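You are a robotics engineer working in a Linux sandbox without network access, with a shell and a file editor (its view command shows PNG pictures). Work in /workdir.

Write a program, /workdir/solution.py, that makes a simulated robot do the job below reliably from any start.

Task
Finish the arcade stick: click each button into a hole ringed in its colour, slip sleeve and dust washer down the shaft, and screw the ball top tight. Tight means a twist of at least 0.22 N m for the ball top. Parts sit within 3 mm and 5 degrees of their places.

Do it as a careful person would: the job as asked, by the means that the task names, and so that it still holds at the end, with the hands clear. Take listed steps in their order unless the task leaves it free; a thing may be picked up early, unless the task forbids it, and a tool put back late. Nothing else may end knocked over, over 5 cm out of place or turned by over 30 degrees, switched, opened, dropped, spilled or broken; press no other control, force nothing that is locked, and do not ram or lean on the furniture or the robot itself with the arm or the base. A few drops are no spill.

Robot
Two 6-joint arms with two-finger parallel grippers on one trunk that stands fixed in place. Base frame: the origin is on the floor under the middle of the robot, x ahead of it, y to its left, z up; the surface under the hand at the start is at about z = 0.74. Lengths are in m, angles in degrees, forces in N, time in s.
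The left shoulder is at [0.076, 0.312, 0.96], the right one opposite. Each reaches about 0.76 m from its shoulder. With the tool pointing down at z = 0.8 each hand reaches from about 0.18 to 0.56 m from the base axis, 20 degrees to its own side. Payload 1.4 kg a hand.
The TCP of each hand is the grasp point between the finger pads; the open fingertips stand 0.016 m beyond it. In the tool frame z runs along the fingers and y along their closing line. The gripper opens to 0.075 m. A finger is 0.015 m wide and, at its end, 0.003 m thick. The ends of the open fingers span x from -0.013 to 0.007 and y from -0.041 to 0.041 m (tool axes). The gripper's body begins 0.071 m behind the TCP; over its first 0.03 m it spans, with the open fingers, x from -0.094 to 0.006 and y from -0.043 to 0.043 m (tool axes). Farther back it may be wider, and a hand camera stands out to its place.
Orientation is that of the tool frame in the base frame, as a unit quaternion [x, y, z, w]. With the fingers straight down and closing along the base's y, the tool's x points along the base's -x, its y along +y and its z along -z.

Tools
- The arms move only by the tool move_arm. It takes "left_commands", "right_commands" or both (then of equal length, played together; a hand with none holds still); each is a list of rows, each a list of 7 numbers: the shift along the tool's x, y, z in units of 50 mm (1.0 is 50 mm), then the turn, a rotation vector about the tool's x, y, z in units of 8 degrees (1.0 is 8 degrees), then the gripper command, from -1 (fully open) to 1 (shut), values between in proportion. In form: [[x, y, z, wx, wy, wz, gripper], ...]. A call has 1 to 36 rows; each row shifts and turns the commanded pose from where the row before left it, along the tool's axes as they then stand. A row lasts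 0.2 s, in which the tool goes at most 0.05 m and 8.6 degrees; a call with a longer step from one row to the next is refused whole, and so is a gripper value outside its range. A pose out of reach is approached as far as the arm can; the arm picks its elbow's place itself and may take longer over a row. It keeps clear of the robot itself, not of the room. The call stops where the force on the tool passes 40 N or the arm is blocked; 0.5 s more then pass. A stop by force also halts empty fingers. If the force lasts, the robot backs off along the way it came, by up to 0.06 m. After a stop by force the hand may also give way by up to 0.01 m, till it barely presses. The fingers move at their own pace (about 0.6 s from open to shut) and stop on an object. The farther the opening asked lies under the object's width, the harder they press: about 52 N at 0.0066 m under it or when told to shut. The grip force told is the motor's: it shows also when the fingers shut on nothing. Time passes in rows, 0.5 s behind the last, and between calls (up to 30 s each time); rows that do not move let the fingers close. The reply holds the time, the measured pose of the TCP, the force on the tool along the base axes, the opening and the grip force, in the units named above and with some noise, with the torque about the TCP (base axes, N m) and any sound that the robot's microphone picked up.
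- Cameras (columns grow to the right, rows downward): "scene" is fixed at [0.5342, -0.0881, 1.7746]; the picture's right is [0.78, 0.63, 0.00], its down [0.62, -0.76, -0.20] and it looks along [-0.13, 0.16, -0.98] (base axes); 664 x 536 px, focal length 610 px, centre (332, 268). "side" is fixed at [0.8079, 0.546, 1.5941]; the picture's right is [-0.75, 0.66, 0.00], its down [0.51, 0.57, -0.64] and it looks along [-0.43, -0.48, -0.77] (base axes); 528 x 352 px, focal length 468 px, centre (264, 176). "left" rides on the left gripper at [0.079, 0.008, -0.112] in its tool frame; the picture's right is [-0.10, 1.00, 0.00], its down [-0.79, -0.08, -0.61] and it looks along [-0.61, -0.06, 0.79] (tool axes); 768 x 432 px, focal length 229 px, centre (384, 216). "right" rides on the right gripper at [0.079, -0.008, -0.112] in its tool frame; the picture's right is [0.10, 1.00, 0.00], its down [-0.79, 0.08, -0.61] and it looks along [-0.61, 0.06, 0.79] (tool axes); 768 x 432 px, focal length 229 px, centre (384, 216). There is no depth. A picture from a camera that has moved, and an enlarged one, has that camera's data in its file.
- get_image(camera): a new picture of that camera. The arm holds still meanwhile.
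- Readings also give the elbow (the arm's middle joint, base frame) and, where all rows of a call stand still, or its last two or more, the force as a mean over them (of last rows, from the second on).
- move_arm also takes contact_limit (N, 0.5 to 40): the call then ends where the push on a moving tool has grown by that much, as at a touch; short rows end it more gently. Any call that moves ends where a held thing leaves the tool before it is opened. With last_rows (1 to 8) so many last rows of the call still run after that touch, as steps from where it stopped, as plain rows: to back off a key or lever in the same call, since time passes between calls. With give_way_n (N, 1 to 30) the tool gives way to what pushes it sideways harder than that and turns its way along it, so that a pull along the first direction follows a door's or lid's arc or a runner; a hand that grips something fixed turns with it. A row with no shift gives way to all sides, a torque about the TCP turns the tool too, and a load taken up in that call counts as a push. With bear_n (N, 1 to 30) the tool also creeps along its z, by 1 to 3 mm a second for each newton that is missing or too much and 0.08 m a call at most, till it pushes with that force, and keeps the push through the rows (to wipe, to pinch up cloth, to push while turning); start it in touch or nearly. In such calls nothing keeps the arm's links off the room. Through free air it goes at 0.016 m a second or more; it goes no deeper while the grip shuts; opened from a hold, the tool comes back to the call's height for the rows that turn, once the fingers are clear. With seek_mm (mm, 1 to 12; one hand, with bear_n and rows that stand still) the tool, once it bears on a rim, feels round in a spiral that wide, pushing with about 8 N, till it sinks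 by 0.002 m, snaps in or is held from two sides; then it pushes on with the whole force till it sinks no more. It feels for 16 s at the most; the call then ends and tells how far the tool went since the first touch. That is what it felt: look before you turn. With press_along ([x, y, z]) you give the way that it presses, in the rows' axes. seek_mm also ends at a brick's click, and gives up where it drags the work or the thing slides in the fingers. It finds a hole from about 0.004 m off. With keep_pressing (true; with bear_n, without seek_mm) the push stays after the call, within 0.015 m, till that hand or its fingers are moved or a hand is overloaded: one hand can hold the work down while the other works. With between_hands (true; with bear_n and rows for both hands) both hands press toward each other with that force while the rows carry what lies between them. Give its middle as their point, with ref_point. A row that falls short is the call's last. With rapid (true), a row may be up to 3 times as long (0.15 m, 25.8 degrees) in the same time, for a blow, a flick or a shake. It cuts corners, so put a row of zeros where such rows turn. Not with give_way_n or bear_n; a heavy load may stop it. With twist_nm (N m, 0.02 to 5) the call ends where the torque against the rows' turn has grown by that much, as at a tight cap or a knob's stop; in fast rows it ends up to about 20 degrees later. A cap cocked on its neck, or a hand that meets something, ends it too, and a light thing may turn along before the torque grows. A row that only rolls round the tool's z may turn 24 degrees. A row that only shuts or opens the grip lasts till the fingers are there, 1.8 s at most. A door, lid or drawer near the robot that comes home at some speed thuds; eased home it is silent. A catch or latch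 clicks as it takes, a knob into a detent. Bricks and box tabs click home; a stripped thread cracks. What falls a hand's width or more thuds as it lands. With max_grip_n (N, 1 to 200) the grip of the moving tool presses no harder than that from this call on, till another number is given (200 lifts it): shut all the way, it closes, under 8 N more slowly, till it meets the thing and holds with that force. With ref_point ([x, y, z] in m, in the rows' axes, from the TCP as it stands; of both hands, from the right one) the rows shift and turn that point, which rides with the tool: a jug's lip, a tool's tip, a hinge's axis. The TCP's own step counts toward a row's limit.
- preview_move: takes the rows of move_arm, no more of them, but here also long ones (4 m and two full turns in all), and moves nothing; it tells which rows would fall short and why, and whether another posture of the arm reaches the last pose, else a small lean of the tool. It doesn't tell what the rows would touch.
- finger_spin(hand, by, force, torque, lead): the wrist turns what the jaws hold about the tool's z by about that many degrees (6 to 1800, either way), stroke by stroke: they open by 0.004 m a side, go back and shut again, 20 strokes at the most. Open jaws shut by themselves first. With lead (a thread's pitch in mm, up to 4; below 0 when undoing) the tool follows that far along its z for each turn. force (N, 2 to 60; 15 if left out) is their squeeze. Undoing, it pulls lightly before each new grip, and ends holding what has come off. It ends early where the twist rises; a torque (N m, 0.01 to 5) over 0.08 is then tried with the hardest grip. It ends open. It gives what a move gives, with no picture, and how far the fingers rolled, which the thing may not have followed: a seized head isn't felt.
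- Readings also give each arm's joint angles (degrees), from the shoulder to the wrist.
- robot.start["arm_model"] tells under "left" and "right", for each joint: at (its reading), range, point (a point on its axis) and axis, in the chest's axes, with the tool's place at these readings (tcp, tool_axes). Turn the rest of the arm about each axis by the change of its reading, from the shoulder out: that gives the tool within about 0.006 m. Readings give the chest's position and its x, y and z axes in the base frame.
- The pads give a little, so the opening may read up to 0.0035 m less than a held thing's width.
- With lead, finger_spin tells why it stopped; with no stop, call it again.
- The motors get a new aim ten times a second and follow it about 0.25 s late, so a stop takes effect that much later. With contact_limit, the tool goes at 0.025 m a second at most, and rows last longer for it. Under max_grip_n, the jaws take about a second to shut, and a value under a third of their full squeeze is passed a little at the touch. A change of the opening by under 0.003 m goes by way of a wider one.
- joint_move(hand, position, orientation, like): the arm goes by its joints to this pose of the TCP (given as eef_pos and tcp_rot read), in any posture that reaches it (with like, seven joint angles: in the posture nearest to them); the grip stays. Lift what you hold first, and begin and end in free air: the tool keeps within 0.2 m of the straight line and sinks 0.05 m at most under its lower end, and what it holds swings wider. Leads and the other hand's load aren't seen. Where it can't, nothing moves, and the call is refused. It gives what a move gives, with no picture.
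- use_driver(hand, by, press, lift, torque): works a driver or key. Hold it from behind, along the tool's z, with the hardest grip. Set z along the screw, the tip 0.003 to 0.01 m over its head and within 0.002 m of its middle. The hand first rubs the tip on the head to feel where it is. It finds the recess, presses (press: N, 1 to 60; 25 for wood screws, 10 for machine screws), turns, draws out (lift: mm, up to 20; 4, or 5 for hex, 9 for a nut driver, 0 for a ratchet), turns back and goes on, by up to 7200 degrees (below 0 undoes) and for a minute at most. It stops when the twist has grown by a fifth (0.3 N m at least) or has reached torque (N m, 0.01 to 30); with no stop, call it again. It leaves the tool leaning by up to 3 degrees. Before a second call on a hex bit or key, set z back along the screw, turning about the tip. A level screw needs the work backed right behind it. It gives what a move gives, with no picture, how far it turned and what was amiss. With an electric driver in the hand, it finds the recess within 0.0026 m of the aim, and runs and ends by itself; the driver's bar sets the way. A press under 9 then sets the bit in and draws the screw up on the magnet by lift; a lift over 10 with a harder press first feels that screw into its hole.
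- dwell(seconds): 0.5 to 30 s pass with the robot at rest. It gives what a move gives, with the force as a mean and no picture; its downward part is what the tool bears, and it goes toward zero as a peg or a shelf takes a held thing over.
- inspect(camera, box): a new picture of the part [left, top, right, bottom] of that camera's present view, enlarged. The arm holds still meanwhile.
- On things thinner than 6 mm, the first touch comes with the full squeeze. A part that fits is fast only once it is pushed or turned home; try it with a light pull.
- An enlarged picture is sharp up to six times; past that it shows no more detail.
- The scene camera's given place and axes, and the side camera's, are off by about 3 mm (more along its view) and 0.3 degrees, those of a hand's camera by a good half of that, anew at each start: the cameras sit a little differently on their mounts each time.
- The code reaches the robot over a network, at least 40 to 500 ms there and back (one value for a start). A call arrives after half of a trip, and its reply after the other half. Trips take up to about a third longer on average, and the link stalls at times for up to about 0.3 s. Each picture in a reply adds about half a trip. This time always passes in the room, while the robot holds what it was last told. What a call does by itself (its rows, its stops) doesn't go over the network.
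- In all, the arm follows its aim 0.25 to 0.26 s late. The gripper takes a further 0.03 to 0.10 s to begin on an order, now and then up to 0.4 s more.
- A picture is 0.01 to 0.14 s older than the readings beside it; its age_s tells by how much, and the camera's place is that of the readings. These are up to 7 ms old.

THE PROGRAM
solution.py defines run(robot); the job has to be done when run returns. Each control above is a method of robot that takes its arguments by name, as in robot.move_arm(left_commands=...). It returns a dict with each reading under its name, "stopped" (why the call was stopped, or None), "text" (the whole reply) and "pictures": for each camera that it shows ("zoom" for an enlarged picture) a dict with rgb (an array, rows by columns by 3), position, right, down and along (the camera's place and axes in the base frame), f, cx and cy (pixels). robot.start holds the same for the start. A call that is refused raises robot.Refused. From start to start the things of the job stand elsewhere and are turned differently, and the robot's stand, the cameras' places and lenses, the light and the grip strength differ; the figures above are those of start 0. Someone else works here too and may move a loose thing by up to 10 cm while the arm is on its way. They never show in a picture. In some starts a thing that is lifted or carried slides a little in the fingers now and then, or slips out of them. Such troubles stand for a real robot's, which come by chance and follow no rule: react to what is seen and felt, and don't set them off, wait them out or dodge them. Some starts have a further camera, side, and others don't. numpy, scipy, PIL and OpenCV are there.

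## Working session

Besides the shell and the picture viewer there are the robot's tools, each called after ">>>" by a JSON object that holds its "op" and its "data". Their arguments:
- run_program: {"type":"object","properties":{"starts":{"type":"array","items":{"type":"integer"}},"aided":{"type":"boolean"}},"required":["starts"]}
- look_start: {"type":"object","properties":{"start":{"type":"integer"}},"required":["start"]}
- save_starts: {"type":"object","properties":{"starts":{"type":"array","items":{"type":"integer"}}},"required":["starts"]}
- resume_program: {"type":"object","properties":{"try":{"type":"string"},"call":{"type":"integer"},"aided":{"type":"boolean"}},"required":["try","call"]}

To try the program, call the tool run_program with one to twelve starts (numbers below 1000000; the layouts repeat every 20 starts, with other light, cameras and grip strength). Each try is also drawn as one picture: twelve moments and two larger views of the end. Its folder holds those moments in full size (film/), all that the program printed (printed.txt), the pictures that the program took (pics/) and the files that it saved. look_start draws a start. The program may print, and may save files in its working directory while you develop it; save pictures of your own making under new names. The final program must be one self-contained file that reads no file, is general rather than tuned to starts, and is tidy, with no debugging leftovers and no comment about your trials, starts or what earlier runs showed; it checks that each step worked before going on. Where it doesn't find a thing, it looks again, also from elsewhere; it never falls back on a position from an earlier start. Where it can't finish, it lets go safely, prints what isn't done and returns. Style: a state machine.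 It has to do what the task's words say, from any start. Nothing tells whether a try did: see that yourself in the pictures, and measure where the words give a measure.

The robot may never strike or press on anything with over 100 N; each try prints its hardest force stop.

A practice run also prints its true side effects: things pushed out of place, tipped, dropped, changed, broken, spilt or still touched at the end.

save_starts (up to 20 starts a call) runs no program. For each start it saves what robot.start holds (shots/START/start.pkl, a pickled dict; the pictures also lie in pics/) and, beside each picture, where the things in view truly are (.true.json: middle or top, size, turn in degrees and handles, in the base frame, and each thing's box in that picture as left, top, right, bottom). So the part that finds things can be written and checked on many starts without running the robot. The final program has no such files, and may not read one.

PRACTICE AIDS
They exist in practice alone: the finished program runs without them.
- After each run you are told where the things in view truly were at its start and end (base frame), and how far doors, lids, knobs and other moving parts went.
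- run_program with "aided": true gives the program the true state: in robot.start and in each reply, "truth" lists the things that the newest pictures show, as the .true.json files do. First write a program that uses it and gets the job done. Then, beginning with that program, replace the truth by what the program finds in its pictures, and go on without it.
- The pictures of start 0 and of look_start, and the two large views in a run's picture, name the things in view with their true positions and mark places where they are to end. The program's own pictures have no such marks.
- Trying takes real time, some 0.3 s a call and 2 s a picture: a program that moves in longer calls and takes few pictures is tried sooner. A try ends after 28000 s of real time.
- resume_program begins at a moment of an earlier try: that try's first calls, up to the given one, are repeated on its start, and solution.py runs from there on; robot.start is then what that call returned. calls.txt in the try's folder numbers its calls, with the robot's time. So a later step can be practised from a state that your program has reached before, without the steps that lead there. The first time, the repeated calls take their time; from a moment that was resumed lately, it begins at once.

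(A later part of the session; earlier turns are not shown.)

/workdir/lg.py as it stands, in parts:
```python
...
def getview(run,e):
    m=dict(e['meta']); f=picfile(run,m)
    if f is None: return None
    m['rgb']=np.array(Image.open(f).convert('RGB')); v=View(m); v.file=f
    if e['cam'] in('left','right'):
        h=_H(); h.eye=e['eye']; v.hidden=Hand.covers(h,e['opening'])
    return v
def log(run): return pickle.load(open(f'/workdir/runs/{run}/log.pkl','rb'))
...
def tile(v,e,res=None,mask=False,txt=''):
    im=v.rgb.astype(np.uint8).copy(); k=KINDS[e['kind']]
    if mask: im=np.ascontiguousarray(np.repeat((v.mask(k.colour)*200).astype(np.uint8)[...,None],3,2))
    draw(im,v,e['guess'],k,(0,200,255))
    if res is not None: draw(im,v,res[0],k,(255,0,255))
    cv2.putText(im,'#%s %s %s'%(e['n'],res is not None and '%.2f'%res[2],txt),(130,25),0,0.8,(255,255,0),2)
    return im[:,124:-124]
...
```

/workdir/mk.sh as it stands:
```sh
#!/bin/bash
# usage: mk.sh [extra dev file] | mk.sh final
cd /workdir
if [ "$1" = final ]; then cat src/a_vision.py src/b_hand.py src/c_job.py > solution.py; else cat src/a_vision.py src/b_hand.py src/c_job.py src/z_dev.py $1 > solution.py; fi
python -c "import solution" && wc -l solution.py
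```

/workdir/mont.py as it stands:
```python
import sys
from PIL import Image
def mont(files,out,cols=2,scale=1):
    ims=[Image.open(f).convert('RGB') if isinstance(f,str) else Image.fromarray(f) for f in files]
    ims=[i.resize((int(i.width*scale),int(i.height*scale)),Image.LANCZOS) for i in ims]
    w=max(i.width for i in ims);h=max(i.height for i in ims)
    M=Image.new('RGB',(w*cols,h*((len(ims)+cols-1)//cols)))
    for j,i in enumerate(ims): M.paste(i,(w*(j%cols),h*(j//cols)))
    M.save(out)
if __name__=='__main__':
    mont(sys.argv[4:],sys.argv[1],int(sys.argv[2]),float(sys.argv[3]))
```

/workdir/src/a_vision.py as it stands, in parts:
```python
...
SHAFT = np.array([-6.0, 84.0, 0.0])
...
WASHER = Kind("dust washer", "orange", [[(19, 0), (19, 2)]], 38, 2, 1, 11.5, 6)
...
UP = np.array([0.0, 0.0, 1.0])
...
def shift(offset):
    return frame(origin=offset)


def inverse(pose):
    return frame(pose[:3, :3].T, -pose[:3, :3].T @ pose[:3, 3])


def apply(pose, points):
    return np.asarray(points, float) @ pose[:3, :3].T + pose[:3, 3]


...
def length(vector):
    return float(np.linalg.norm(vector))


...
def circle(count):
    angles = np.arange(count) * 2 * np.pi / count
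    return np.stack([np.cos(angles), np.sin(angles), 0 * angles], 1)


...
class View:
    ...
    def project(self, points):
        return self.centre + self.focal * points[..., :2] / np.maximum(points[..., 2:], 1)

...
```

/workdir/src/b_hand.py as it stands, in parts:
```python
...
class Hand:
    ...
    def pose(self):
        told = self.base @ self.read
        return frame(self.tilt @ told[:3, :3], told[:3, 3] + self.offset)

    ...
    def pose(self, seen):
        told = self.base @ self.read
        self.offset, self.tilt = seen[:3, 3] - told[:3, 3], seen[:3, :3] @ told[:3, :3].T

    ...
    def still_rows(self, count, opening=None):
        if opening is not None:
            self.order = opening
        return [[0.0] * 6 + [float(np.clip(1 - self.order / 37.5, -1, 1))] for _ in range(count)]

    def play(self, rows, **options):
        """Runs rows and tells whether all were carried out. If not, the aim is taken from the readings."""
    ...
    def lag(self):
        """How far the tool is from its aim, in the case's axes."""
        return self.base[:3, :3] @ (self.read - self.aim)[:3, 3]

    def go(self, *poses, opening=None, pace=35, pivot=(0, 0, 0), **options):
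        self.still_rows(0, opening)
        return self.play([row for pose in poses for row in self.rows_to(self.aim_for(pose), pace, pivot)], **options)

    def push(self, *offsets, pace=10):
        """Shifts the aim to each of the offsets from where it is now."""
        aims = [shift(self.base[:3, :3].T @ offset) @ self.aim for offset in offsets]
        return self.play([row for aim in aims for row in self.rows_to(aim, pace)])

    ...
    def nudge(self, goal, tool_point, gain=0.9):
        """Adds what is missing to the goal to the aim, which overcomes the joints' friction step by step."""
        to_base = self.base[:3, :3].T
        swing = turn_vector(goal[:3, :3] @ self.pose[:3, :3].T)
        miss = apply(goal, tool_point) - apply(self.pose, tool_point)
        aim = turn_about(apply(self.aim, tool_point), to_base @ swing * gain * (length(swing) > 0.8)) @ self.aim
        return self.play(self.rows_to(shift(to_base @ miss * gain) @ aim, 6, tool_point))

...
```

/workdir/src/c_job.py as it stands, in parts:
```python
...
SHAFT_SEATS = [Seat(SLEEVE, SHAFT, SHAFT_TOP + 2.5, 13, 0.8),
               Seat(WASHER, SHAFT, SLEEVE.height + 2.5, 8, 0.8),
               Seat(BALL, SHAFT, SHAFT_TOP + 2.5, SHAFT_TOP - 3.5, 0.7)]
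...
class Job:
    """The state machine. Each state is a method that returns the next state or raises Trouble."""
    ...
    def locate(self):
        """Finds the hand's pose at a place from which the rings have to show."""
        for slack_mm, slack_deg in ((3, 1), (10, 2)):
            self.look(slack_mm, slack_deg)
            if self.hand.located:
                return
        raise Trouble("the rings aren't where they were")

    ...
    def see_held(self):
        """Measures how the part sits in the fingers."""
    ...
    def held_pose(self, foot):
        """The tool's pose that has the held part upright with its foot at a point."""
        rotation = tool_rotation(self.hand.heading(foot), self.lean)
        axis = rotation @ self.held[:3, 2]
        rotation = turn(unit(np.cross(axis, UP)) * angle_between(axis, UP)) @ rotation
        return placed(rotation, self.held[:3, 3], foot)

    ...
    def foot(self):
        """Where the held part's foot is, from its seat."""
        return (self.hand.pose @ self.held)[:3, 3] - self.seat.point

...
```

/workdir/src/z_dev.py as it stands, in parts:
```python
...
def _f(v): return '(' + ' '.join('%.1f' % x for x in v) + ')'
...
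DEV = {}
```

```bash
cd /workdir; P(){ grep -v '^$' runs/$1/printed.txt; }; for r in 012_start20 012_start21 012_start22 012_start23; do echo $r; P $r | grep '^==' | awk '{n=substr($2,2); if(prev!=""){c[prev]+=n-pn; k[prev]++} prev=$3; pn=n} END{for(s in c) printf "%s %d/%d  ", s,c[s],k[s]; print ""}'; P $r | grep -E "^== .*(line_up).*tries [1-9]"; done; P 012_start22 | sed -n '/approach dust/,/approach ball/p' | cut -c1-150; P 012_start22 | sed -n '/tighten/,$p' | cut -c1-150
```

```text
012_start20
insert 78/16  carry 26/13  survey 56/11  finish 2/1  tighten 13/1  press 90/10  let_down 8/2  approach 42/21  grasp 105/21  screw 75/1  plan 43/22  retreat 20/10  line_up 118/16  
== #519 line_up dust washer left (-6.0 84.0) lean 11 swing 0 tries 1
== #535 line_up dust washer left (-6.0 84.0) lean 11 swing 0 tries 2
== #549 line_up dust washer left (-6.0 84.0) lean 11 swing 0 tries 3
012_start21
insert 68/13  carry 24/12  survey 81/16  finish 2/1  tighten 13/1  press 73/8  let_down 8/2  approach 50/25  grasp 114/24  screw 69/1  plan 59/26  retreat 32/15  line_up 108/14  
== #284 line_up red button right (-28.0 -68.0) lean 12 swing 0 tries 1
== #555 line_up sleeve left (-6.0 84.0) lean 10 swing 0 tries 1
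012_start22
insert 74/14  carry 30/15  survey 61/12  finish 2/1  tighten 13/1  press 76/8  let_down 8/2  approach 44/22  grasp 73/21  screw 91/1  plan 45/23  retreat 30/11  line_up 134/17  
== #310 line_up blue button right (18.0 -68.0) lean 15 swing 0 tries 1
== #526 line_up dust washer left (-6.0 84.0) lean 13 swing 0 tries 1
== #542 line_up dust washer left (-6.0 84.0) lean 13 swing 0 tries 2
012_start23
insert 32/8  carry 16/8  survey 81/16  finish 0/1  press 72/8  approach 46/23  grasp 64/23  plan 45/24  retreat 30/15  line_up 50/8  
== #493 approach dust washer left (-6.0 84.0) lean 13 swing 30 tries 0
  #494 535s l at(68.8 253.8 6.7) lag(4.3 0.5 2.2) 0.4 F(3.5 1.4 0.2) Tz 0.01 w 50.4 elb 65  
    #495 fit dust washer 1.00 tool(10.5 -1.5 45.6) ax(-12.3 0.1) moved(-2.2 -0.5 2.6)
== #495 grasp dust washer left (-6.0 84.0) lean 13 swing 0 tries 0
  #496 537s l at(64.9 252.5 -17.8) lag(2.1 0.5 3.1) 0.2 F(0.4 0.7 0.8) Tz -0.04 w 50.4 elb 69  
    #497 fit dust washer 0.94 tool(1.9 -0.9 22.5) ax(-12.2 0.1) moved(0.5 -0.7 0.4)
  #498 538s l at(64.5 252.4 -30.9) lag(0.3 1.5 0.9) 0.1 F(-1.4 0.5 0.4) Tz 0.00 w 50.4 elb 69  
    #499 fit dust washer 0.99 tool(-0.8 -0.8 9.9) ax(-12.0 0.1) moved(0.2 -0.3 -0.2)
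  #500 540s l at(66.3 252.2 -31.4) lag(1.0 2.3 -1.3) 0.1 F(-0.8 0.4 0.0) Tz -0.02 w 50.4 elb 68  
    #501 fit dust washer 1.00 tool(0.5 -0.8 9.0) ax(-12.1 0.1) moved(0.1 0.1 -0.2)
  #502 541s l at(65.4 251.1 -30.5) lag(0.2 1.9 -2.8) 0.2 F(3.9 -0.8 -1.1) Tz -0.02 w 50.4 elb 68  
    #503 fit dust washer 0.99 tool(-0.4 -0.0 9.4) ax(-11.8 0.1) moved(-0.0 0.1 -0.2)
  #504 542s l at(66.1 251.2 -28.8) lag(0.2 2.1 -3.2) 0.3 F(-1.8 -0.8 0.6) Tz -0.02 w 50.4 elb 68  
    #505 fit dust washer 1.00 tool(0.8 0.0 11.1) ax(-11.8 0.0) moved(-0.1 0.0 0.4)
  #506 544s l at(67.3 251.0 -27.1) lag(1.4 2.0 -1.5) 0.2 F(-0.4 0.4 0.1) Tz -0.02 w 36.2 elb 67  
== #506 carry dust washer left (-6.0 84.0) lean 13 swing 0 tries 0
  #507 548s l at(-4.3 84.1 63.1) lag(2.2 -0.3 2.8) 0.2 F(1.0 -0.3 -0.4) Tz 0.01 w 36.2 elb 62  
    #508 fit dust washer 0.91 tool(1.4 -0.1 12.0) ax(-11.8 0.2) moved(-1.0 -0.1 -1.1)
== #508 line_up dust washer left (-6.0 84.0) lean 13 swing 0 tries 0
    #509 pnp 226 0.95 jump(-0.4 -0.5 0.5) 0.2 FOOT(3.3 -0.7 50.6)(-1.1 1.0)
  #510 550s l at(-6.3 84.8 47.7) lag(3.3 0.5 3.5) 0.6 F(0.6 -1.2 1.1) Tz -0.02 w 36.2 elb 64  
    #511 pnp 204 0.97 jump(0.4 0.4 0.1) 0.2 FOOT(1.5 0.7 34.9)(-0.5 0.5)
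  #512 551s l at(-8.3 85.8 39.7) lag(2.2 1.7 1.1) 0.2 F(-5.3 3.2 0.3) Tz 0.01 w 36.2 elb 65  
    #513 pnp 195 0.97 jump(0.3 0.2 -0.2) 0.1 FOOT(-0.7 1.6 26.7)(-0.3 0.3)
  #514 552s l at(-7.0 84.1 40.3) lag(2.6 1.2 0.3) 0.3 F(-5.1 3.3 -1.2) Tz -0.03 w 36.2 elb 64  
    #515 pnp 197 0.96 jump(0.0 0.1 0.2) 0.0 FOOT(0.7 -0.6 27.7)(-0.3 0.3)
  #516 554s l at(-7.1 83.9 41.0) lag(3.1 0.4 0.1) 0.4 F(3.4 -2.3 0.2) Tz -0.04 w 36.2 elb 64  
    #517 pnp 198 0.97 jump(-0.1 -0.1 -0.5) 0.1 FOOT(0.1 -0.5 27.3)(-0.2 0.3)
    #518 fit dust washer 0.94 tool(1.4 -0.1 11.9) ax(-11.8 0.1) moved(0.0 0.0 -0.1)
== #518 insert dust washer left (-6.0 84.0) lean 13 swing 0 tries 0
  #519 555s l at(-8.4 84.7 37.1) lag(1.9 0.7 4.2) 0.3 F(0.4 -0.4 3.5) Tz -0.03 w 36.2 elb 65  
    #520 pnp 196 0.97 jump(-0.1 -0.1 0.4) 0.1 FOOT(-1.1 -0.1 24.7)(-0.1 0.1)
  #521 557s l at(-7.6 84.7 37.0) lag(1.7 0.7 13.6) 0.4 F(2.3 -1.6 6.9) Tz -0.01 w 36.2 elb 65  
    #522 pnp 198 0.97 jump(0.0 -0.1 0.6) 0.0 FOOT(-0.8 -0.3 24.5)(-0.3 0.1)
  #523 564s l at(-6.2 84.3 37.4) lag(3.1 0.5 13.4) 0.9 F(-3.7 1.8 3.9) Tz -0.02 w 36.2 elb 66  
    #524 pnp 201 0.98 jump(-0.5 -0.4 0.0) 0.0 FOOT(0.8 -1.0 24.5)(-1.1 0.2)
  #525 566s l at(-4.9 85.8 51.8) lag(1.9 1.1 0.4) 0.3 F(-1.4 1.0 -1.3) Tz 0.01 w 36.2 elb 61  
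    #526 fit dust washer 0.95 tool(1.4 -0.1 11.9) ax(-11.8 0.1) moved(-0.0 -0.0 0.0)
== #526 line_up dust washer left (-6.0 84.0) lean 13 swing 0 tries 1
    #527 pnp 208 0.96 jump(-0.4 -1.1 -0.9) 0.1 FOOT(1.6 0.2 37.8)(0.1 0.1)
  #528 568s l at(-5.4 83.9 45.3) lag(3.3 0.5 3.0) 0.3 F(1.0 -0.7 0.9) Tz -0.01 w 36.2 elb 62  
    #529 pnp 199 0.96 jump(0.3 0.6 0.1) 0.1 FOOT(2.0 -0.0 32.3)(-0.1 0.2)
  #530 569s l at(-7.0 84.2 40.2) lag(3.2 0.3 1.3) 0.1 F(3.9 -2.2 -0.1) Tz 0.04 w 36.2 elb 64  
    #531 pnp 195 0.97 jump(0.4 1.1 -0.2) 0.1 FOOT(0.6 0.8 26.4)(-0.0 0.1)
  #532 570s l at(-6.8 85.7 38.9) lag(3.5 1.4 -1.7) 0.2 F(-4.3 2.4 -0.3) Tz 0.04 w 36.2 elb 64  
    #533 pnp 195 0.97 jump(0.3 0.3 0.0) 0.0 FOOT(0.3 0.6 26.3)(0.0 0.1)
    #534 fit dust washer 0.94 tool(1.4 -0.1 11.9) ax(-11.8 0.1) moved(0.0 0.0 -0.0)
== #534 insert dust washer left (-6.0 84.0) lean 13 swing 0 tries 1
  #535 572s l at(-6.2 83.6 37.2) lag(4.1 -0.4 4.0) 0.4 F(-0.5 0.4 2.5) Tz -0.02 w 36.2 elb 64  
    #536 pnp 197 0.97 jump(0.1 0.0 0.3) 0.0 FOOT(1.2 -1.0 24.7)(-0.3 0.3)
  #537 573s l at(-6.3 83.7 36.9) lag(5.0 -1.2 13.4) 1.1 F(0.9 -1.5 7.9) Tz -0.01 w 36.2 elb 66  
    #538 pnp 196 0.96 jump(0.2 0.1 0.5) 0.1 FOOT(1.1 -0.8 24.6)(-1.0 0.7)
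  #539 580s l at(-5.4 84.4 37.5) lag(5.8 -0.7 13.5) 1.3 F(-0.2 0.2 4.8) Tz 0.02 w 36.2 elb 66  
    #540 pnp 195 0.96 jump(-0.3 -0.6 -0.2) 0.1 FOOT(1.2 -1.1 24.6)(-1.2 0.6)
  #541 582s l at(-5.4 83.3 51.7) lag(1.4 -1.3 0.2) 0.2 F(-2.8 0.4 -1.9) Tz 0.03 w 36.2 elb 61  
    #542 fit dust washer 0.94 tool(1.4 -0.1 11.9) ax(-12.1 0.2) moved(-0.0 0.0 -0.0)
== #542 line_up dust washer left (-6.0 84.0) lean 13 swing 0 tries 2
    #543 pnp 210 0.96 jump(-0.9 -0.5 -0.7) 0.1 FOOT(1.9 -1.2 38.2)(0.1 -0.2)
  #544 584s l at(-6.7 85.4 43.0) lag(2.7 0.1 0.9) 0.3 F(0.6 -0.3 0.3) Tz 0.01 w 36.2 elb 63  
    #545 pnp 200 0.97 jump(0.1 -0.5 0.2) 0.1 FOOT(0.1 0.2 30.3)(0.3 -0.3)
    #546 fit dust washer 0.95 tool(1.5 -0.1 11.9) ax(-12.2 0.2) moved(0.0 -0.0 -0.0)
== #546 insert dust washer left (-6.0 84.0) lean 13 swing 0 tries 2
  #547 586s l at(-5.8 84.3 39.0) lag(3.7 -0.2 4.1) 0.4 F(0.3 -0.5 1.2) Tz 0.02 w 36.2 elb 64  
    #548 pnp 195 0.96 jump(-0.1 -0.0 0.0) 0.1 FOOT(1.0 -0.1 26.0)(0.0 -0.1)
  #549 588s l at(-7.3 84.9 27.7) lag(3.2 0.3 2.8) 0.4 F(0.6 0.1 1.1) Tz -0.01 w 36.2 elb 66  
    #550 pnp 189 0.96 jump(0.0 0.1 0.4) 0.0 FOOT(-0.2 0.6 14.9)(0.0 -0.2)
  #551 589s l at(-8.3 84.3 22.0) lag(2.1 0.3 3.6) 0.3 F(0.6 -0.1 1.6) Tz 0.00 w 36.2 elb 67  
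    #552 pnp 207 0.95 jump(0.6 0.8 -0.3) 0.1 FOOT(-0.4 0.8 8.9)(0.0 -0.1)
== #552 let_down dust washer left (-6.0 84.0) lean 13 swing 0 tries 2
  #553 591s l at(-7.4 84.9 21.2) lag(2.3 0.0 3.2) 0.4 F(-0.1 -0.1 1.0) Tz -0.01 w 48.0 elb 67  
  #554 592s l at(-9.2 86.4 41.4) lag(0.6 1.5 -6.6) 0.7 F(0.3 0.2 -1.0) Tz 0.01 w 48.0 elb 64  
    #555 pnp 219 0.87 jump(-0.9 -1.1 -0.5) 0.2
    #556 fit dust washer 0.84 tool(4.7 0.3 41.5) ax(-11.1 -0.1) moved(0.6 -0.4 0.9)
    placed 0 -> -1.5657394636167794
== #556 plan dust washer left (-6.0 84.0) lean 13 swing 0 tries 2
== #556 approach ball top left (-6.0 84.0) lean 15 swing 0 tries 0
== #666 tighten ball top left (-6.0 84.0) lean 15 swing -60 tries 0
  #667 835s l at(-7.0 84.9 50.4) lag(0.6 0.9 2.0) 0.3 F(-2.9 1.1 -0.2) Tz -0.06 w 45.7 elb 69  
  #668 837s l at(-7.2 83.1 50.3) lag(0.4 -0.9 1.9) 0.4 F(-1.4 0.0 0.5) Tz 0.07 w 32.6 elb 68  
  #669 838s l at(-7.4 82.8 50.4) lag(0.2 -1.4 2.0) 1.8 F(-0.2 0.0 1.6) Tz 0.18 w 32.6 elb 68  
  #670 840s l at(-7.4 82.9 50.3) lag(0.1 -1.4 1.9) 2.3 F(0.2 0.4 0.3) Tz 0.23 w 32.6 elb 68  
  #671 841s l at(-7.3 83.1 50.3) lag(0.2 -1.2 1.9) 2.1 F(-1.1 -0.3 -0.1) Tz 0.22 w 32.6 elb 68  
  #672 842s l at(-7.4 83.1 50.3) lag(0.1 -1.3 1.9) 2.6 F(-1.5 0.4 -0.9) Tz 0.27 w 32.6 elb 68  
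  #673 844s l at(-7.6 83.0 50.4) lag(-0.1 -1.4 2.0) 2.9 F(-0.4 0.1 0.4) Tz 0.32 w 32.6 elb 68  
  #674 845s l at(-7.6 83.2 50.4) lag(-0.2 -1.3 2.0) 3.1 F(-0.3 -0.2 -0.1) Tz 0.38 w 32.6 elb 68  
  #675 846s l at(-7.4 83.4 50.3) lag(-0.0 -1.2 1.9) 3.3 F(-1.7 -0.2 -0.1) Tz 0.44 w 32.6 elb 68  
  #676 848s l at(-7.5 83.4 50.3) lag(-0.1 -1.2 1.9) 3.5 F(-2.4 -0.3 -1.1) Tz 0.44 w 32.6 elb 68  
  #677 849s l at(-7.1 85.0 49.7) lag(0.2 0.5 1.3) 1.1 F(-5.9 2.8 0.2) Tz 0.03 w 48.9 elb 68  
    #678 pnp 230 0.87 jump(0.3 1.4 -0.4) 0.3
    #679 fit ball top 0.93 tool(0.6 -1.9 10.0) ax(-14.2 0.5) moved(-0.2 0.1 0.7)
    placed 25.0 -> 24.70995340630921
== #679 plan ball top left (-6.0 84.0) lean 15 swing -60 tries 0
== #679 finish ball top left (-6.0 84.0) lean 15 swing -60 tries 0
  #680 850s l at(-6.2 85.5 49.4) lag(0.8 -0.4 1.3) 0.7 F(-1.7 0.4 0.6) Tz 0.03 w 60.6 elb 67  
  #681 854s l at(-211.2 402.5 163.4) lag(2.3 2.1 1.4) 0.5 F(1.6 1.1 0.2) Tz 0.04 w 60.6 elb 116  
== #681 report ball top left (-6.0 84.0) lean 15 swing -60 tries 0
Not done: white button, white button
END calls 681 wall 991
```

```bash
cd /workdir; cat > src/x3.py <<'E'
def _i(job): job.todo = list(SHAFT_SEATS[:2])
DEV['init'] = _i
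_ins = Job.insert
def _insert(s):
    if s.seat.kind is not WASHER: return _ins(s)
    h = s.hand
    def steer(off, z, gain=0.9): h.nudge(s.held_pose(SHAFT + (off[0], off[1], z)), s.held[:3, 3], gain)
    for off in ((1.2, 0), (-1.2, 0), (0, 1.2), (0, -1.2)):
        for method in 'AB':
            s.locate()
            for k in range(5):
                steer(off, 28); s.locate()
                if length(s.foot()[:2] - off) < 0.6 and s.foot()[2] < 30: break
            if method == 'A':
                h.push(UP * (h.lag()[2] - (s.foot()[2] - 25) - 5.5)); s.locate(); f0 = s.foot(); res = 'direct' if f0[2] < 23.8 else None
                for r0, r1 in ((1.5, 3), (3, 5)):
                    if res: break
                    h.push(*(np.tile(circle(6), (5, 1)) * np.linspace(r0, r1, 30)[:, None]), np.zeros(3)); s.locate()
                    if s.foot()[2] < 23.5: res = r1
            else:
                f0 = s.foot(); down = h.pose[:3, :3].T @ -UP
                h.play(h.still_rows(2), bear_n=2, seek_mm=3, press_along=down.tolist()); h.aim = h.read.copy(); s.locate()
                res = s.foot()[2] < 23.5
            print('RESULT', method, off, _f(f0), '->', _f(s.foot()), res)
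            h.go(s.held_pose(SHAFT + UP * 38), pace=8); s.see_held()
    return s.finish
_insert.__name__ = 'insert'
Job.insert = _insert
E
./mk.sh src/x3.py
```

```text
1397 solution.py
```

>>> {"op": "run_program", "data": {"starts": [22,25,29,35]}}

```text
start 22: the program ran to its end; ended at 246 s after 190 calls; force stops 0; side effects: none; picture: runs/013_start22/film.png
truly, at the start (base frame, m): arcade stick case middle [0.481, -0.024, 0.79], turned -88.0 degrees; shaft sleeve middle [0.551, 0.184, 0.761], turned 92.0 degrees; dust washer middle [0.537, 0.232, 0.76], turned 92.0 degrees; red arcade button middle [0.487, -0.214, 0.762], turned 92.0 degrees; green arcade button middle [0.408, 0.163, 0.762], turned 92.0 degrees; yellow arcade button middle [0.426, -0.281, 0.762], turned 92.0 degrees; blue arcade button middle [0.469, 0.229, 0.762], turned 92.0 degrees; blue arcade button middle [0.423, -0.217, 0.762], turned 92.0 degrees; red arcade button middle [0.405, 0.227, 0.762], turned 92.0 degrees; green arcade button middle [0.472, 0.165, 0.762], turned 92.0 degrees; yellow arcade button middle [0.49, -0.278, 0.762], turned 92.0 degrees; white arcade button middle [0.549, -0.212, 0.762], turned 92.0 degrees; white arcade button middle [0.552, -0.276, 0.762], turned 92.0 degrees; ball top middle [0.522, 0.152, 0.764], turned 92.0 degrees
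truly, at the end (base frame, m): arcade stick case middle [0.482, -0.025, 0.79], turned -88.0 degrees; shaft sleeve middle [0.473, 0.06, 0.811], turned 70.0 degrees; dust washer middle [0.471, 0.061, 0.821], turned 73.0 degrees; red arcade button middle [0.487, -0.215, 0.762], turned 92.0 degrees; green arcade button middle [0.408, 0.162, 0.762], turned 92.0 degrees; yellow arcade button middle [0.426, -0.281, 0.762], turned 92.0 degrees; blue arcade button middle [0.469, 0.229, 0.762], turned 92.0 degrees; blue arcade button middle [0.423, -0.217, 0.762], turned 92.0 degrees; red arcade button middle [0.405, 0.226, 0.762], turned 92.0 degrees; green arcade button middle [0.472, 0.165, 0.762], turned 92.0 degrees; yellow arcade button middle [0.49, -0.279, 0.762], turned 92.0 degrees; white arcade button middle [0.549, -0.212, 0.762], turned 92.0 degrees; white arcade button middle [0.552, -0.276, 0.762], turned 92.0 degrees; ball top middle [0.523, 0.152, 0.764], turned 92.0 degrees

start 25: the program ran to its end; ended at 221 s after 168 calls; force stops 0; side effects: none; picture: runs/013_start25/film.png
truly, at the start (base frame, m): arcade stick case middle [0.44, 0.034, 0.79], turned -93.0 degrees; shaft sleeve middle [0.528, 0.234, 0.761], turned 87.0 degrees; dust washer middle [0.518, 0.284, 0.76], turned 87.0 degrees; red arcade button middle [0.429, -0.156, 0.762], turned 87.0 degrees; green arcade button middle [0.383, 0.227, 0.762], turned 87.0 degrees; yellow arcade button middle [0.362, -0.217, 0.762], turned 87.0 degrees; blue arcade button middle [0.45, 0.287, 0.762], turned 87.0 degrees; blue arcade button middle [0.365, -0.153, 0.762], turned 87.0 degrees; red arcade button middle [0.387, 0.29, 0.762], turned 87.0 degrees; green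 arcade button middle [0.447, 0.223, 0.762], turned 87.0 degrees; yellow arcade button middle [0.426, -0.22, 0.762], turned 87.0 degrees; white arcade button middle [0.491, -0.159, 0.762], turned 87.0 degrees; white arcade button middle [0.488, -0.223, 0.762], turned 87.0 degrees; ball top middle [0.497, 0.206, 0.764], turned 87.0 degrees
truly, at the end (base frame, m): arcade stick case middle [0.44, 0.033, 0.79], turned -93.0 degrees; shaft sleeve middle [0.439, 0.118, 0.811], turned 68.0 degrees; dust washer middle [0.438, 0.12, 0.821], turned 49.0 degrees; red arcade button middle [0.429, -0.156, 0.762], turned 87.0 degrees; green arcade button middle [0.384, 0.226, 0.762], turned 87.0 degrees; yellow arcade button middle [0.362, -0.217, 0.762], turned 87.0 degrees; blue arcade button middle [0.451, 0.287, 0.762], turned 87.0 degrees; blue arcade button middle [0.365, -0.153, 0.762], turned 87.0 degrees; red arcade button middle [0.387, 0.29, 0.762], turned 87.0 degrees; green arcade button middle [0.448, 0.223, 0.762], turned 87.0 degrees; yellow arcade button middle [0.426, -0.22, 0.762], turned 87.0 degrees; white arcade button middle [0.491, -0.159, 0.762], turned 87.0 degrees; white arcade button middle [0.488, -0.223, 0.762], turned 87.0 degrees; ball top middle [0.497, 0.206, 0.764], turned 87.0 degrees

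start 29: the program ran to its end; ended at 260 s after 170 calls; force stops 0; side effects: none; picture: runs/013_start29/film.png
truly, at the start (base frame, m): arcade stick case middle [0.395, 0.04, 0.79], turned -84.0 degrees; shaft sleeve middle [0.452, 0.252, 0.761], turned 96.0 degrees; dust washer middle [0.435, 0.3, 0.76], turned 96.0 degrees; red arcade button middle [0.413, -0.149, 0.762], turned 96.0 degrees; green arcade button middle [0.31, 0.223, 0.762], turned 96.0 degrees; yellow arcade button middle [0.356, -0.219, 0.762], turned 96.0 degrees; blue arcade button middle [0.367, 0.293, 0.762], turned 96.0 degrees; blue arcade button middle [0.349, -0.155, 0.762], turned 96.0 degrees; red arcade button middle [0.304, 0.286, 0.762], turned 96.0 degrees; green arcade button middle [0.374, 0.229, 0.762], turned 96.0 degrees; yellow arcade button middle [0.42, -0.212, 0.762], turned 96.0 degrees; white arcade button middle [0.475, -0.142, 0.762], turned 96.0 degrees; white arcade button middle [0.481, -0.206, 0.762], turned 96.0 degrees; ball top middle [0.425, 0.22, 0.764], turned 96.0 degrees; kit board middle [0.395, 0.04, 0.751], turned -84.0 degrees
truly, at the end (base frame, m): arcade stick case middle [0.396, 0.04, 0.79], turned -84.0 degrees; shaft sleeve middle [0.382, 0.124, 0.811], turned 66.0 degrees; dust washer middle [0.38, 0.126, 0.821], turned 58.0 degrees; red arcade button middle [0.413, -0.149, 0.762], turned 96.0 degrees; green arcade button middle [0.311, 0.223, 0.762], turned 96.0 degrees; yellow arcade button middle [0.356, -0.219, 0.762], turned 96.0 degrees; blue arcade button middle [0.368, 0.293, 0.762], turned 96.0 degrees; blue arcade button middle [0.35, -0.155, 0.762], turned 96.0 degrees; red arcade button middle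 [0.304, 0.286, 0.762], turned 96.0 degrees; green arcade button middle [0.374, 0.229, 0.762], turned 96.0 degrees; yellow arcade button middle [0.42, -0.213, 0.762], turned 96.0 degrees; white arcade button middle [0.475, -0.143, 0.762], turned 96.0 degrees; white arcade button middle [0.482, -0.206, 0.762], turned 96.0 degrees; ball top middle [0.426, 0.219, 0.764], turned 96.0 degrees; red t-shirt middle [0.627, 0.503, 0.809], its own corners (two of the hem, then the upper outer ends) [[0.785, 0.544, 0.798], [0.783, 0.453, 0.8], [0.68, 0.402, 0.809], [0.684, 0.602, 0.808]], the middle of its top edge [0.807, 0.499, 0.785], 28% lying open; teal t-shirt middle [0.627, 0.503, 0.789], its own corners (two of the hem, then the upper outer ends) [[0.785, 0.544, 0.786], [0.783, 0.453, 0.787], [0.68, 0.402, 0.788], [0.684, 0.602, 0.788]], the middle of its top edge [0.81, 0.499, 0.781], 29% lying open

start 35: the program ran to its end; ended at 311 s after 190 calls; force stops 0; side effects: none; picture: runs/013_start35/film.png
truly, at the start (base frame, m): arcade stick case middle [0.484, -0.049, 0.79], turned -85.0 degrees; shaft sleeve middle [0.544, 0.162, 0.761], turned 95.0 degrees; dust washer middle [0.527, 0.209, 0.76], turned 95.0 degrees; red arcade button middle [0.499, -0.239, 0.762], turned 95.0 degrees; green arcade button middle [0.402, 0.134, 0.762], turned 95.0 degrees; yellow arcade button middle [0.44, -0.308, 0.762], turned 95.0 degrees; blue arcade button middle [0.46, 0.204, 0.762], turned 95.0 degrees; blue arcade button middle [0.435, -0.244, 0.762], turned 95.0 degrees; red arcade button middle [0.396, 0.198, 0.762], turned 95.0 degrees; green arcade button middle [0.465, 0.14, 0.762], turned 95.0 degrees; yellow arcade button middle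 [0.504, -0.303, 0.762], turned 95.0 degrees; white arcade button middle [0.56, -0.233, 0.762], turned 95.0 degrees; white arcade button middle [0.566, -0.297, 0.762], turned 95.0 degrees; ball top middle [0.516, 0.129, 0.764], turned 95.0 degrees; orange block middle [0.48, 0.727, 0.77], turned -90.0 degrees; frame bar middle [0.57, 0.619, 0.749], turned -180.0 degrees
truly, at the end (base frame, m): arcade stick case middle [0.485, -0.05, 0.79], turned -85.0 degrees; shaft sleeve middle [0.472, 0.034, 0.811], turned 76.0 degrees; dust washer middle [0.47, 0.036, 0.822], turned 65.0 degrees; red arcade button middle [0.499, -0.239, 0.762], turned 95.0 degrees; green arcade button middle [0.402, 0.134, 0.762], turned 95.0 degrees; yellow arcade button middle [0.441, -0.308, 0.762], turned 95.0 degrees; blue arcade button middle [0.46, 0.203, 0.762], turned 95.0 degrees; blue arcade button middle [0.435, -0.245, 0.762], turned 95.0 degrees; red arcade button middle [0.397, 0.198, 0.762], turned 95.0 degrees; green arcade button middle [0.466, 0.139, 0.762], turned 95.0 degrees; yellow arcade button middle [0.504, -0.303, 0.762], turned 95.0 degrees; white arcade button middle [0.561, -0.234, 0.762], turned 95.0 degrees; white arcade button middle [0.566, -0.298, 0.762], turned 95.0 degrees; ball top middle [0.517, 0.129, 0.764], turned 95.0 degrees
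```

```bash
cd /workdir; for d in runs/013*; do echo $d; grep -v '^$' $d/printed.txt | grep -E 'RESULT|Setback|Not done|finished|END|Trace|Error'; done;  grep -v '^$' runs/013_start22/printed.txt | grep -B22 -m2 RESULT | cut -c1-250
```

```text
runs/013_start22
RESULT A (1.2, 0) (1.8 -1.2 25.0) -> (3.7 -1.7 24.5) None
RESULT B (1.2, 0) (0.9 0.0 28.4) -> (3.6 -1.9 24.6) False
RESULT A (-1.2, 0) (1.6 -1.8 24.3) -> (2.5 -3.1 24.4) None
RESULT B (-1.2, 0) (-0.7 0.5 28.2) -> (-0.9 -0.5 5.1) True
RESULT A (0, 1.2) (0.7 1.0 24.4) -> (3.2 0.7 24.6) None
RESULT B (0, 1.2) (0.1 0.2 28.6) -> (2.8 -0.8 24.6) False
RESULT A (0, -1.2) (0.5 -1.1 24.3) -> (2.2 -3.3 24.5) None
RESULT B (0, -1.2) (-0.4 -1.5 27.7) -> (1.9 -1.9 24.8) False
Not done: dust washer
END calls 190 wall 384
runs/013_start25
RESULT A (1.2, 0) (2.0 -0.3 24.3) -> (4.0 -1.5 24.4) None
RESULT B (1.2, 0) (0.9 -0.3 27.6) -> (2.6 -0.3 24.3) False
RESULT A (-1.2, 0) (-2.0 0.5 24.2) -> (-0.2 -0.6 24.1) None
RESULT B (-1.2, 0) (-1.0 -0.0 27.5) -> (0.8 -0.5 24.1) False
RESULT A (0, 1.2) (0.9 0.3 24.1) -> (1.3 0.2 24.1) None
RESULT B (0, 1.2) (0.1 1.1 28.4) -> (3.3 1.0 24.3) False
RESULT A (0, -1.2) (3.3 -2.3 24.3) -> (3.0 -3.0 24.3) None
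RESULT B (0, -1.2) (-0.2 -1.0 26.8) -> (2.5 -1.6 24.5) False
Not done: dust washer
END calls 168 wall 339
runs/013_start29
RESULT A (1.2, 0) (2.0 -0.7 24.4) -> (2.5 -3.5 24.4) None
RESULT B (1.2, 0) (0.8 0.7 26.6) -> (3.1 -0.1 24.3) False
RESULT A (-1.2, 0) (0.6 -1.5 24.3) -> (1.1 -2.2 24.2) None
RESULT B (-1.2, 0) (-1.3 -0.6 27.1) -> (0.8 -0.9 24.5) False
RESULT A (0, 1.2) (0.0 0.4 15.0) -> (0.0 0.4 15.0) direct
RESULT B (0, 1.2) (-0.4 1.3 27.9) -> (1.7 -0.5 6.1) True
RESULT A (0, -1.2) (1.3 -2.6 24.3) -> (2.0 -3.3 24.3) None
RESULT B (0, -1.2) (-0.7 -1.9 28.5) -> (2.6 -2.8 24.7) False
Not done: dust washer
END calls 170 wall 378
runs/013_start35
RESULT A (1.2, 0) (1.9 -1.1 24.7) -> (3.5 -2.3 24.6) None
RESULT B (1.2, 0) (1.1 -0.6 28.9) -> (4.1 -1.8 24.8) False
RESULT A (-1.2, 0) (-0.5 -0.2 24.4) -> (1.2 -2.7 24.5) None
RESULT B (-1.2, 0) (-1.8 -1.4 27.1) -> (-1.4 -1.4 24.8) False
RESULT A (0, 1.2) (1.8 0.2 24.5) -> (3.3 -1.5 24.7) None
RESULT B (0, 1.2) (0.7 1.7 28.5) -> (4.0 -0.3 24.8) False
RESULT A (0, -1.2) (0.4 -2.3 24.6) -> (1.9 -3.6 24.7) None
RESULT B (0, -1.2) (0.1 -1.0 27.9) -> (3.3 -2.4 24.8) False
Not done: dust washer
END calls 190 wall 446
  #58 55s l at(-7.2 85.2 46.4) lag(-0.3 1.9 2.8) 0.4 F(-2.2 1.1 0.1) Tz 0.00 w 36.1 elb 65  
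    #59 pnp 503 0.95 jump(0.3 0.4 -0.2) 0.1 FOOT(-0.0 0.8 33.9)(0.0 0.2)
  #60 56s l at(-6.3 84.8 41.9) lag(0.4 2.0 3.4) 0.4 F(-5.1 3.1 -0.4) Tz 0.02 w 36.1 elb 65  
    #61 pnp 494 0.95 jump(0.1 0.1 0.1) 0.0 FOOT(0.6 -0.0 30.2)(-0.0 0.3)
    #62 fit dust washer 0.94 tool(1.4 -0.1 10.9) ax(-12.2 0.0) moved(0.0 -0.0 -0.0)
    #63 pnp 497 0.95 jump(-0.0 -0.0 -0.0) 0.0 FOOT(0.6 -0.0 30.2)(0.0 0.2)
  #64 58s l at(-6.0 83.7 40.6) lag(0.1 0.7 4.1) 0.6 F(-0.6 1.0 0.8) Tz -0.02 w 36.1 elb 65  
    #65 pnp 494 0.95 jump(0.2 -0.1 0.1) 0.0 FOOT(1.1 -0.8 28.3)(-0.0 0.3)
  #66 60s l at(-5.5 83.9 39.4) lag(0.3 0.3 3.1) 0.6 F(-0.2 1.2 0.9) Tz -0.01 w 36.1 elb 65  
    #67 pnp 487 0.94 jump(-0.3 0.0 0.0) 0.0 FOOT(1.1 -0.8 27.4)(-0.0 0.3)
  #68 61s l at(-5.7 84.4 39.4) lag(0.2 0.1 2.5) 0.6 F(0.9 -0.4 0.3) Tz -0.03 w 36.1 elb 65  
    #69 pnp 495 0.96 jump(-0.3 -0.4 -0.1) 0.0 FOOT(0.8 -0.7 27.2)(0.0 0.2)
  #70 62s l at(-5.8 84.6 39.5) lag(0.1 0.1 1.9) 0.5 F(0.3 -0.1 0.3) Tz 0.00 w 36.1 elb 65  
    #71 pnp 493 0.95 jump(-0.3 -0.7 -0.1) 0.1 FOOT(0.8 -0.6 27.1)(0.0 0.2)
  #72 64s l at(-6.1 84.0 39.3) lag(-0.2 -0.4 1.1) 0.5 F(0.1 -0.1 0.0) Tz -0.03 w 36.1 elb 65  
    #73 pnp 494 0.96 jump(-0.0 0.0 0.0) 0.0 FOOT(0.8 -0.6 27.2)(0.0 0.2)
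  #74 65s l at(-5.0 83.8 36.8) lag(0.9 -0.6 5.4) 0.6 F(0.0 0.4 -0.1) Tz 0.04 w 36.1 elb 65  
    #75 pnp 486 0.94 jump(-0.3 -0.2 -0.1) 0.0 FOOT(1.8 -1.2 25.0)(-0.2 0.4)
  #76 72s l at(-4.3 83.0 36.5) lag(1.9 -1.3 5.2) 0.7 F(3.7 -1.6 2.0) Tz -0.01 w 36.1 elb 65  
    #77 pnp 492 0.94 jump(0.7 0.7 0.2) 0.1 FOOT(3.1 -1.1 24.5)(-0.3 0.4)
  #78 79s l at(-3.0 83.0 36.8) lag(2.5 -1.9 5.3) 0.7 F(5.2 -2.4 2.5) Tz 0.00 w 36.1 elb 65  
    #79 pnp 500 0.95 jump(-0.2 -0.2 -0.2) 0.0 FOOT(3.7 -1.7 24.5)(-0.3 0.3)
RESULT A (1.2, 0) (1.8 -1.2 25.0) -> (3.7 -1.7 24.5) None
  #80 81s l at(-7.7 85.5 45.8) lag(-1.0 0.9 -4.2) 0.7 F(1.0 -0.5 0.3) Tz -0.03 w 36.1 elb 64  
    #81 fit dust washer 0.96 tool(1.4 -0.1 10.9) ax(-12.4 0.0) moved(-0.0 0.0 0.0)
    #82 pnp 498 0.96 jump(0.1 0.4 -0.4) 0.1 FOOT(-0.8 1.1 33.3)(0.8 -0.3)
  #83 83s l at(-4.2 84.0 43.6) lag(0.8 -0.0 -1.2) 0.3 F(5.6 -3.7 1.2) Tz 0.04 w 36.1 elb 64  
    #84 pnp 510 0.96 jump(-0.1 -0.3 0.0) 0.1 FOOT(2.4 -0.9 31.3)(-0.2 0.3)
  #85 84s l at(-6.6 85.1 39.5) lag(-0.4 0.5 -2.3) 0.6 F(1.3 -1.1 1.1) Tz 0.00 w 36.1 elb 66  
    #86 pnp 496 0.96 jump(-0.2 -0.1 0.0) 0.0 FOOT(0.3 0.4 27.6)(0.0 0.1)
  #87 85s l at(-6.8 85.0 39.6) lag(-1.2 0.9 -2.7) 0.6 F(1.9 0.0 0.0) Tz -0.01 w 36.1 elb 66  
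    #88 pnp 493 0.95 jump(-0.0 0.0 0.0) 0.0 FOOT(0.3 0.4 27.6)(0.0 0.1)
  #89 86s l at(-6.0 84.8 40.1) lag(-1.2 0.9 -2.6) 0.5 F(-1.1 -0.3 -1.0) Tz 0.01 w 36.1 elb 65  
    #90 pnp 491 0.94 jump(-0.1 -0.2 0.1) 0.0 FOOT(0.9 0.0 28.4)(-0.1 0.2)
  #91 105s l at(-3.2 84.2 35.4) lag(1.7 0.6 -7.4) 1.8 F(-4.7 1.2 3.6) Tz 0.07 w 36.1 elb 69  ['the left tool went since the first touch: [-0.0002, -0.0001, 0.0]']
    #92 pnp 488 0.93 jump(-0.6 -0.8 1.2) 0.1 FOOT(3.6 -1.9 24.6)(-1.8 1.3)
RESULT B (1.2, 0) (0.9 0.0 28.4) -> (3.6 -1.9 24.6) False
```

```bash
cd /workdir; cat > t25.py <<'E'
from lg import *
ims=[]
def ring(im,v,pose,r,z,col):
    for q in v.project(apply(pose,circle(40)*r+UP*z)): cv2.circle(im,(int(q[0]*32-8),int(q[1]*32-8)),20,col,-1,cv2.LINE_AA,4)
run='013_start29'
L=[e for e in log(run) if e['t']=='part' and e['r']]
W=[e for e in L if e['kind']=='dust washer']; S=[e for e in L if e['kind']=='sleeve']
for e in (W[3],[w for w in W if w['held'] is not None][1],S[-1],[w for w in S if w['held'] is not None][0]):
    v=getview(run,e); im=cv2.resize((255*(v.rgb/255)**.7).astype('u1'),None,fx=2,fy=2,interpolation=cv2.INTER_CUBIC)
    p=e['r'][0]; case=inverse(e['pose']@e['eye'])
    if e['kind']=='sleeve': ring(im,v,p,7,26,(255,0,255)); ring(im,v,p,5,26,(0,255,0)); ring(im,v,p,7,0,(255,0,255))
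    else: ring(im,v,p,7.5,2,(255,0,255)); ring(im,v,p,19,2,(0,255,0))
    if e is S[-1] or e['held'] is not None: ring(im,v,case@shift(SHAFT),3,34,(0,255,255))
    ims.append(im[100:800,400:1150])
mont(ims,'v.png',2,1)
E
python t25.py
```

```text
(no output)
```

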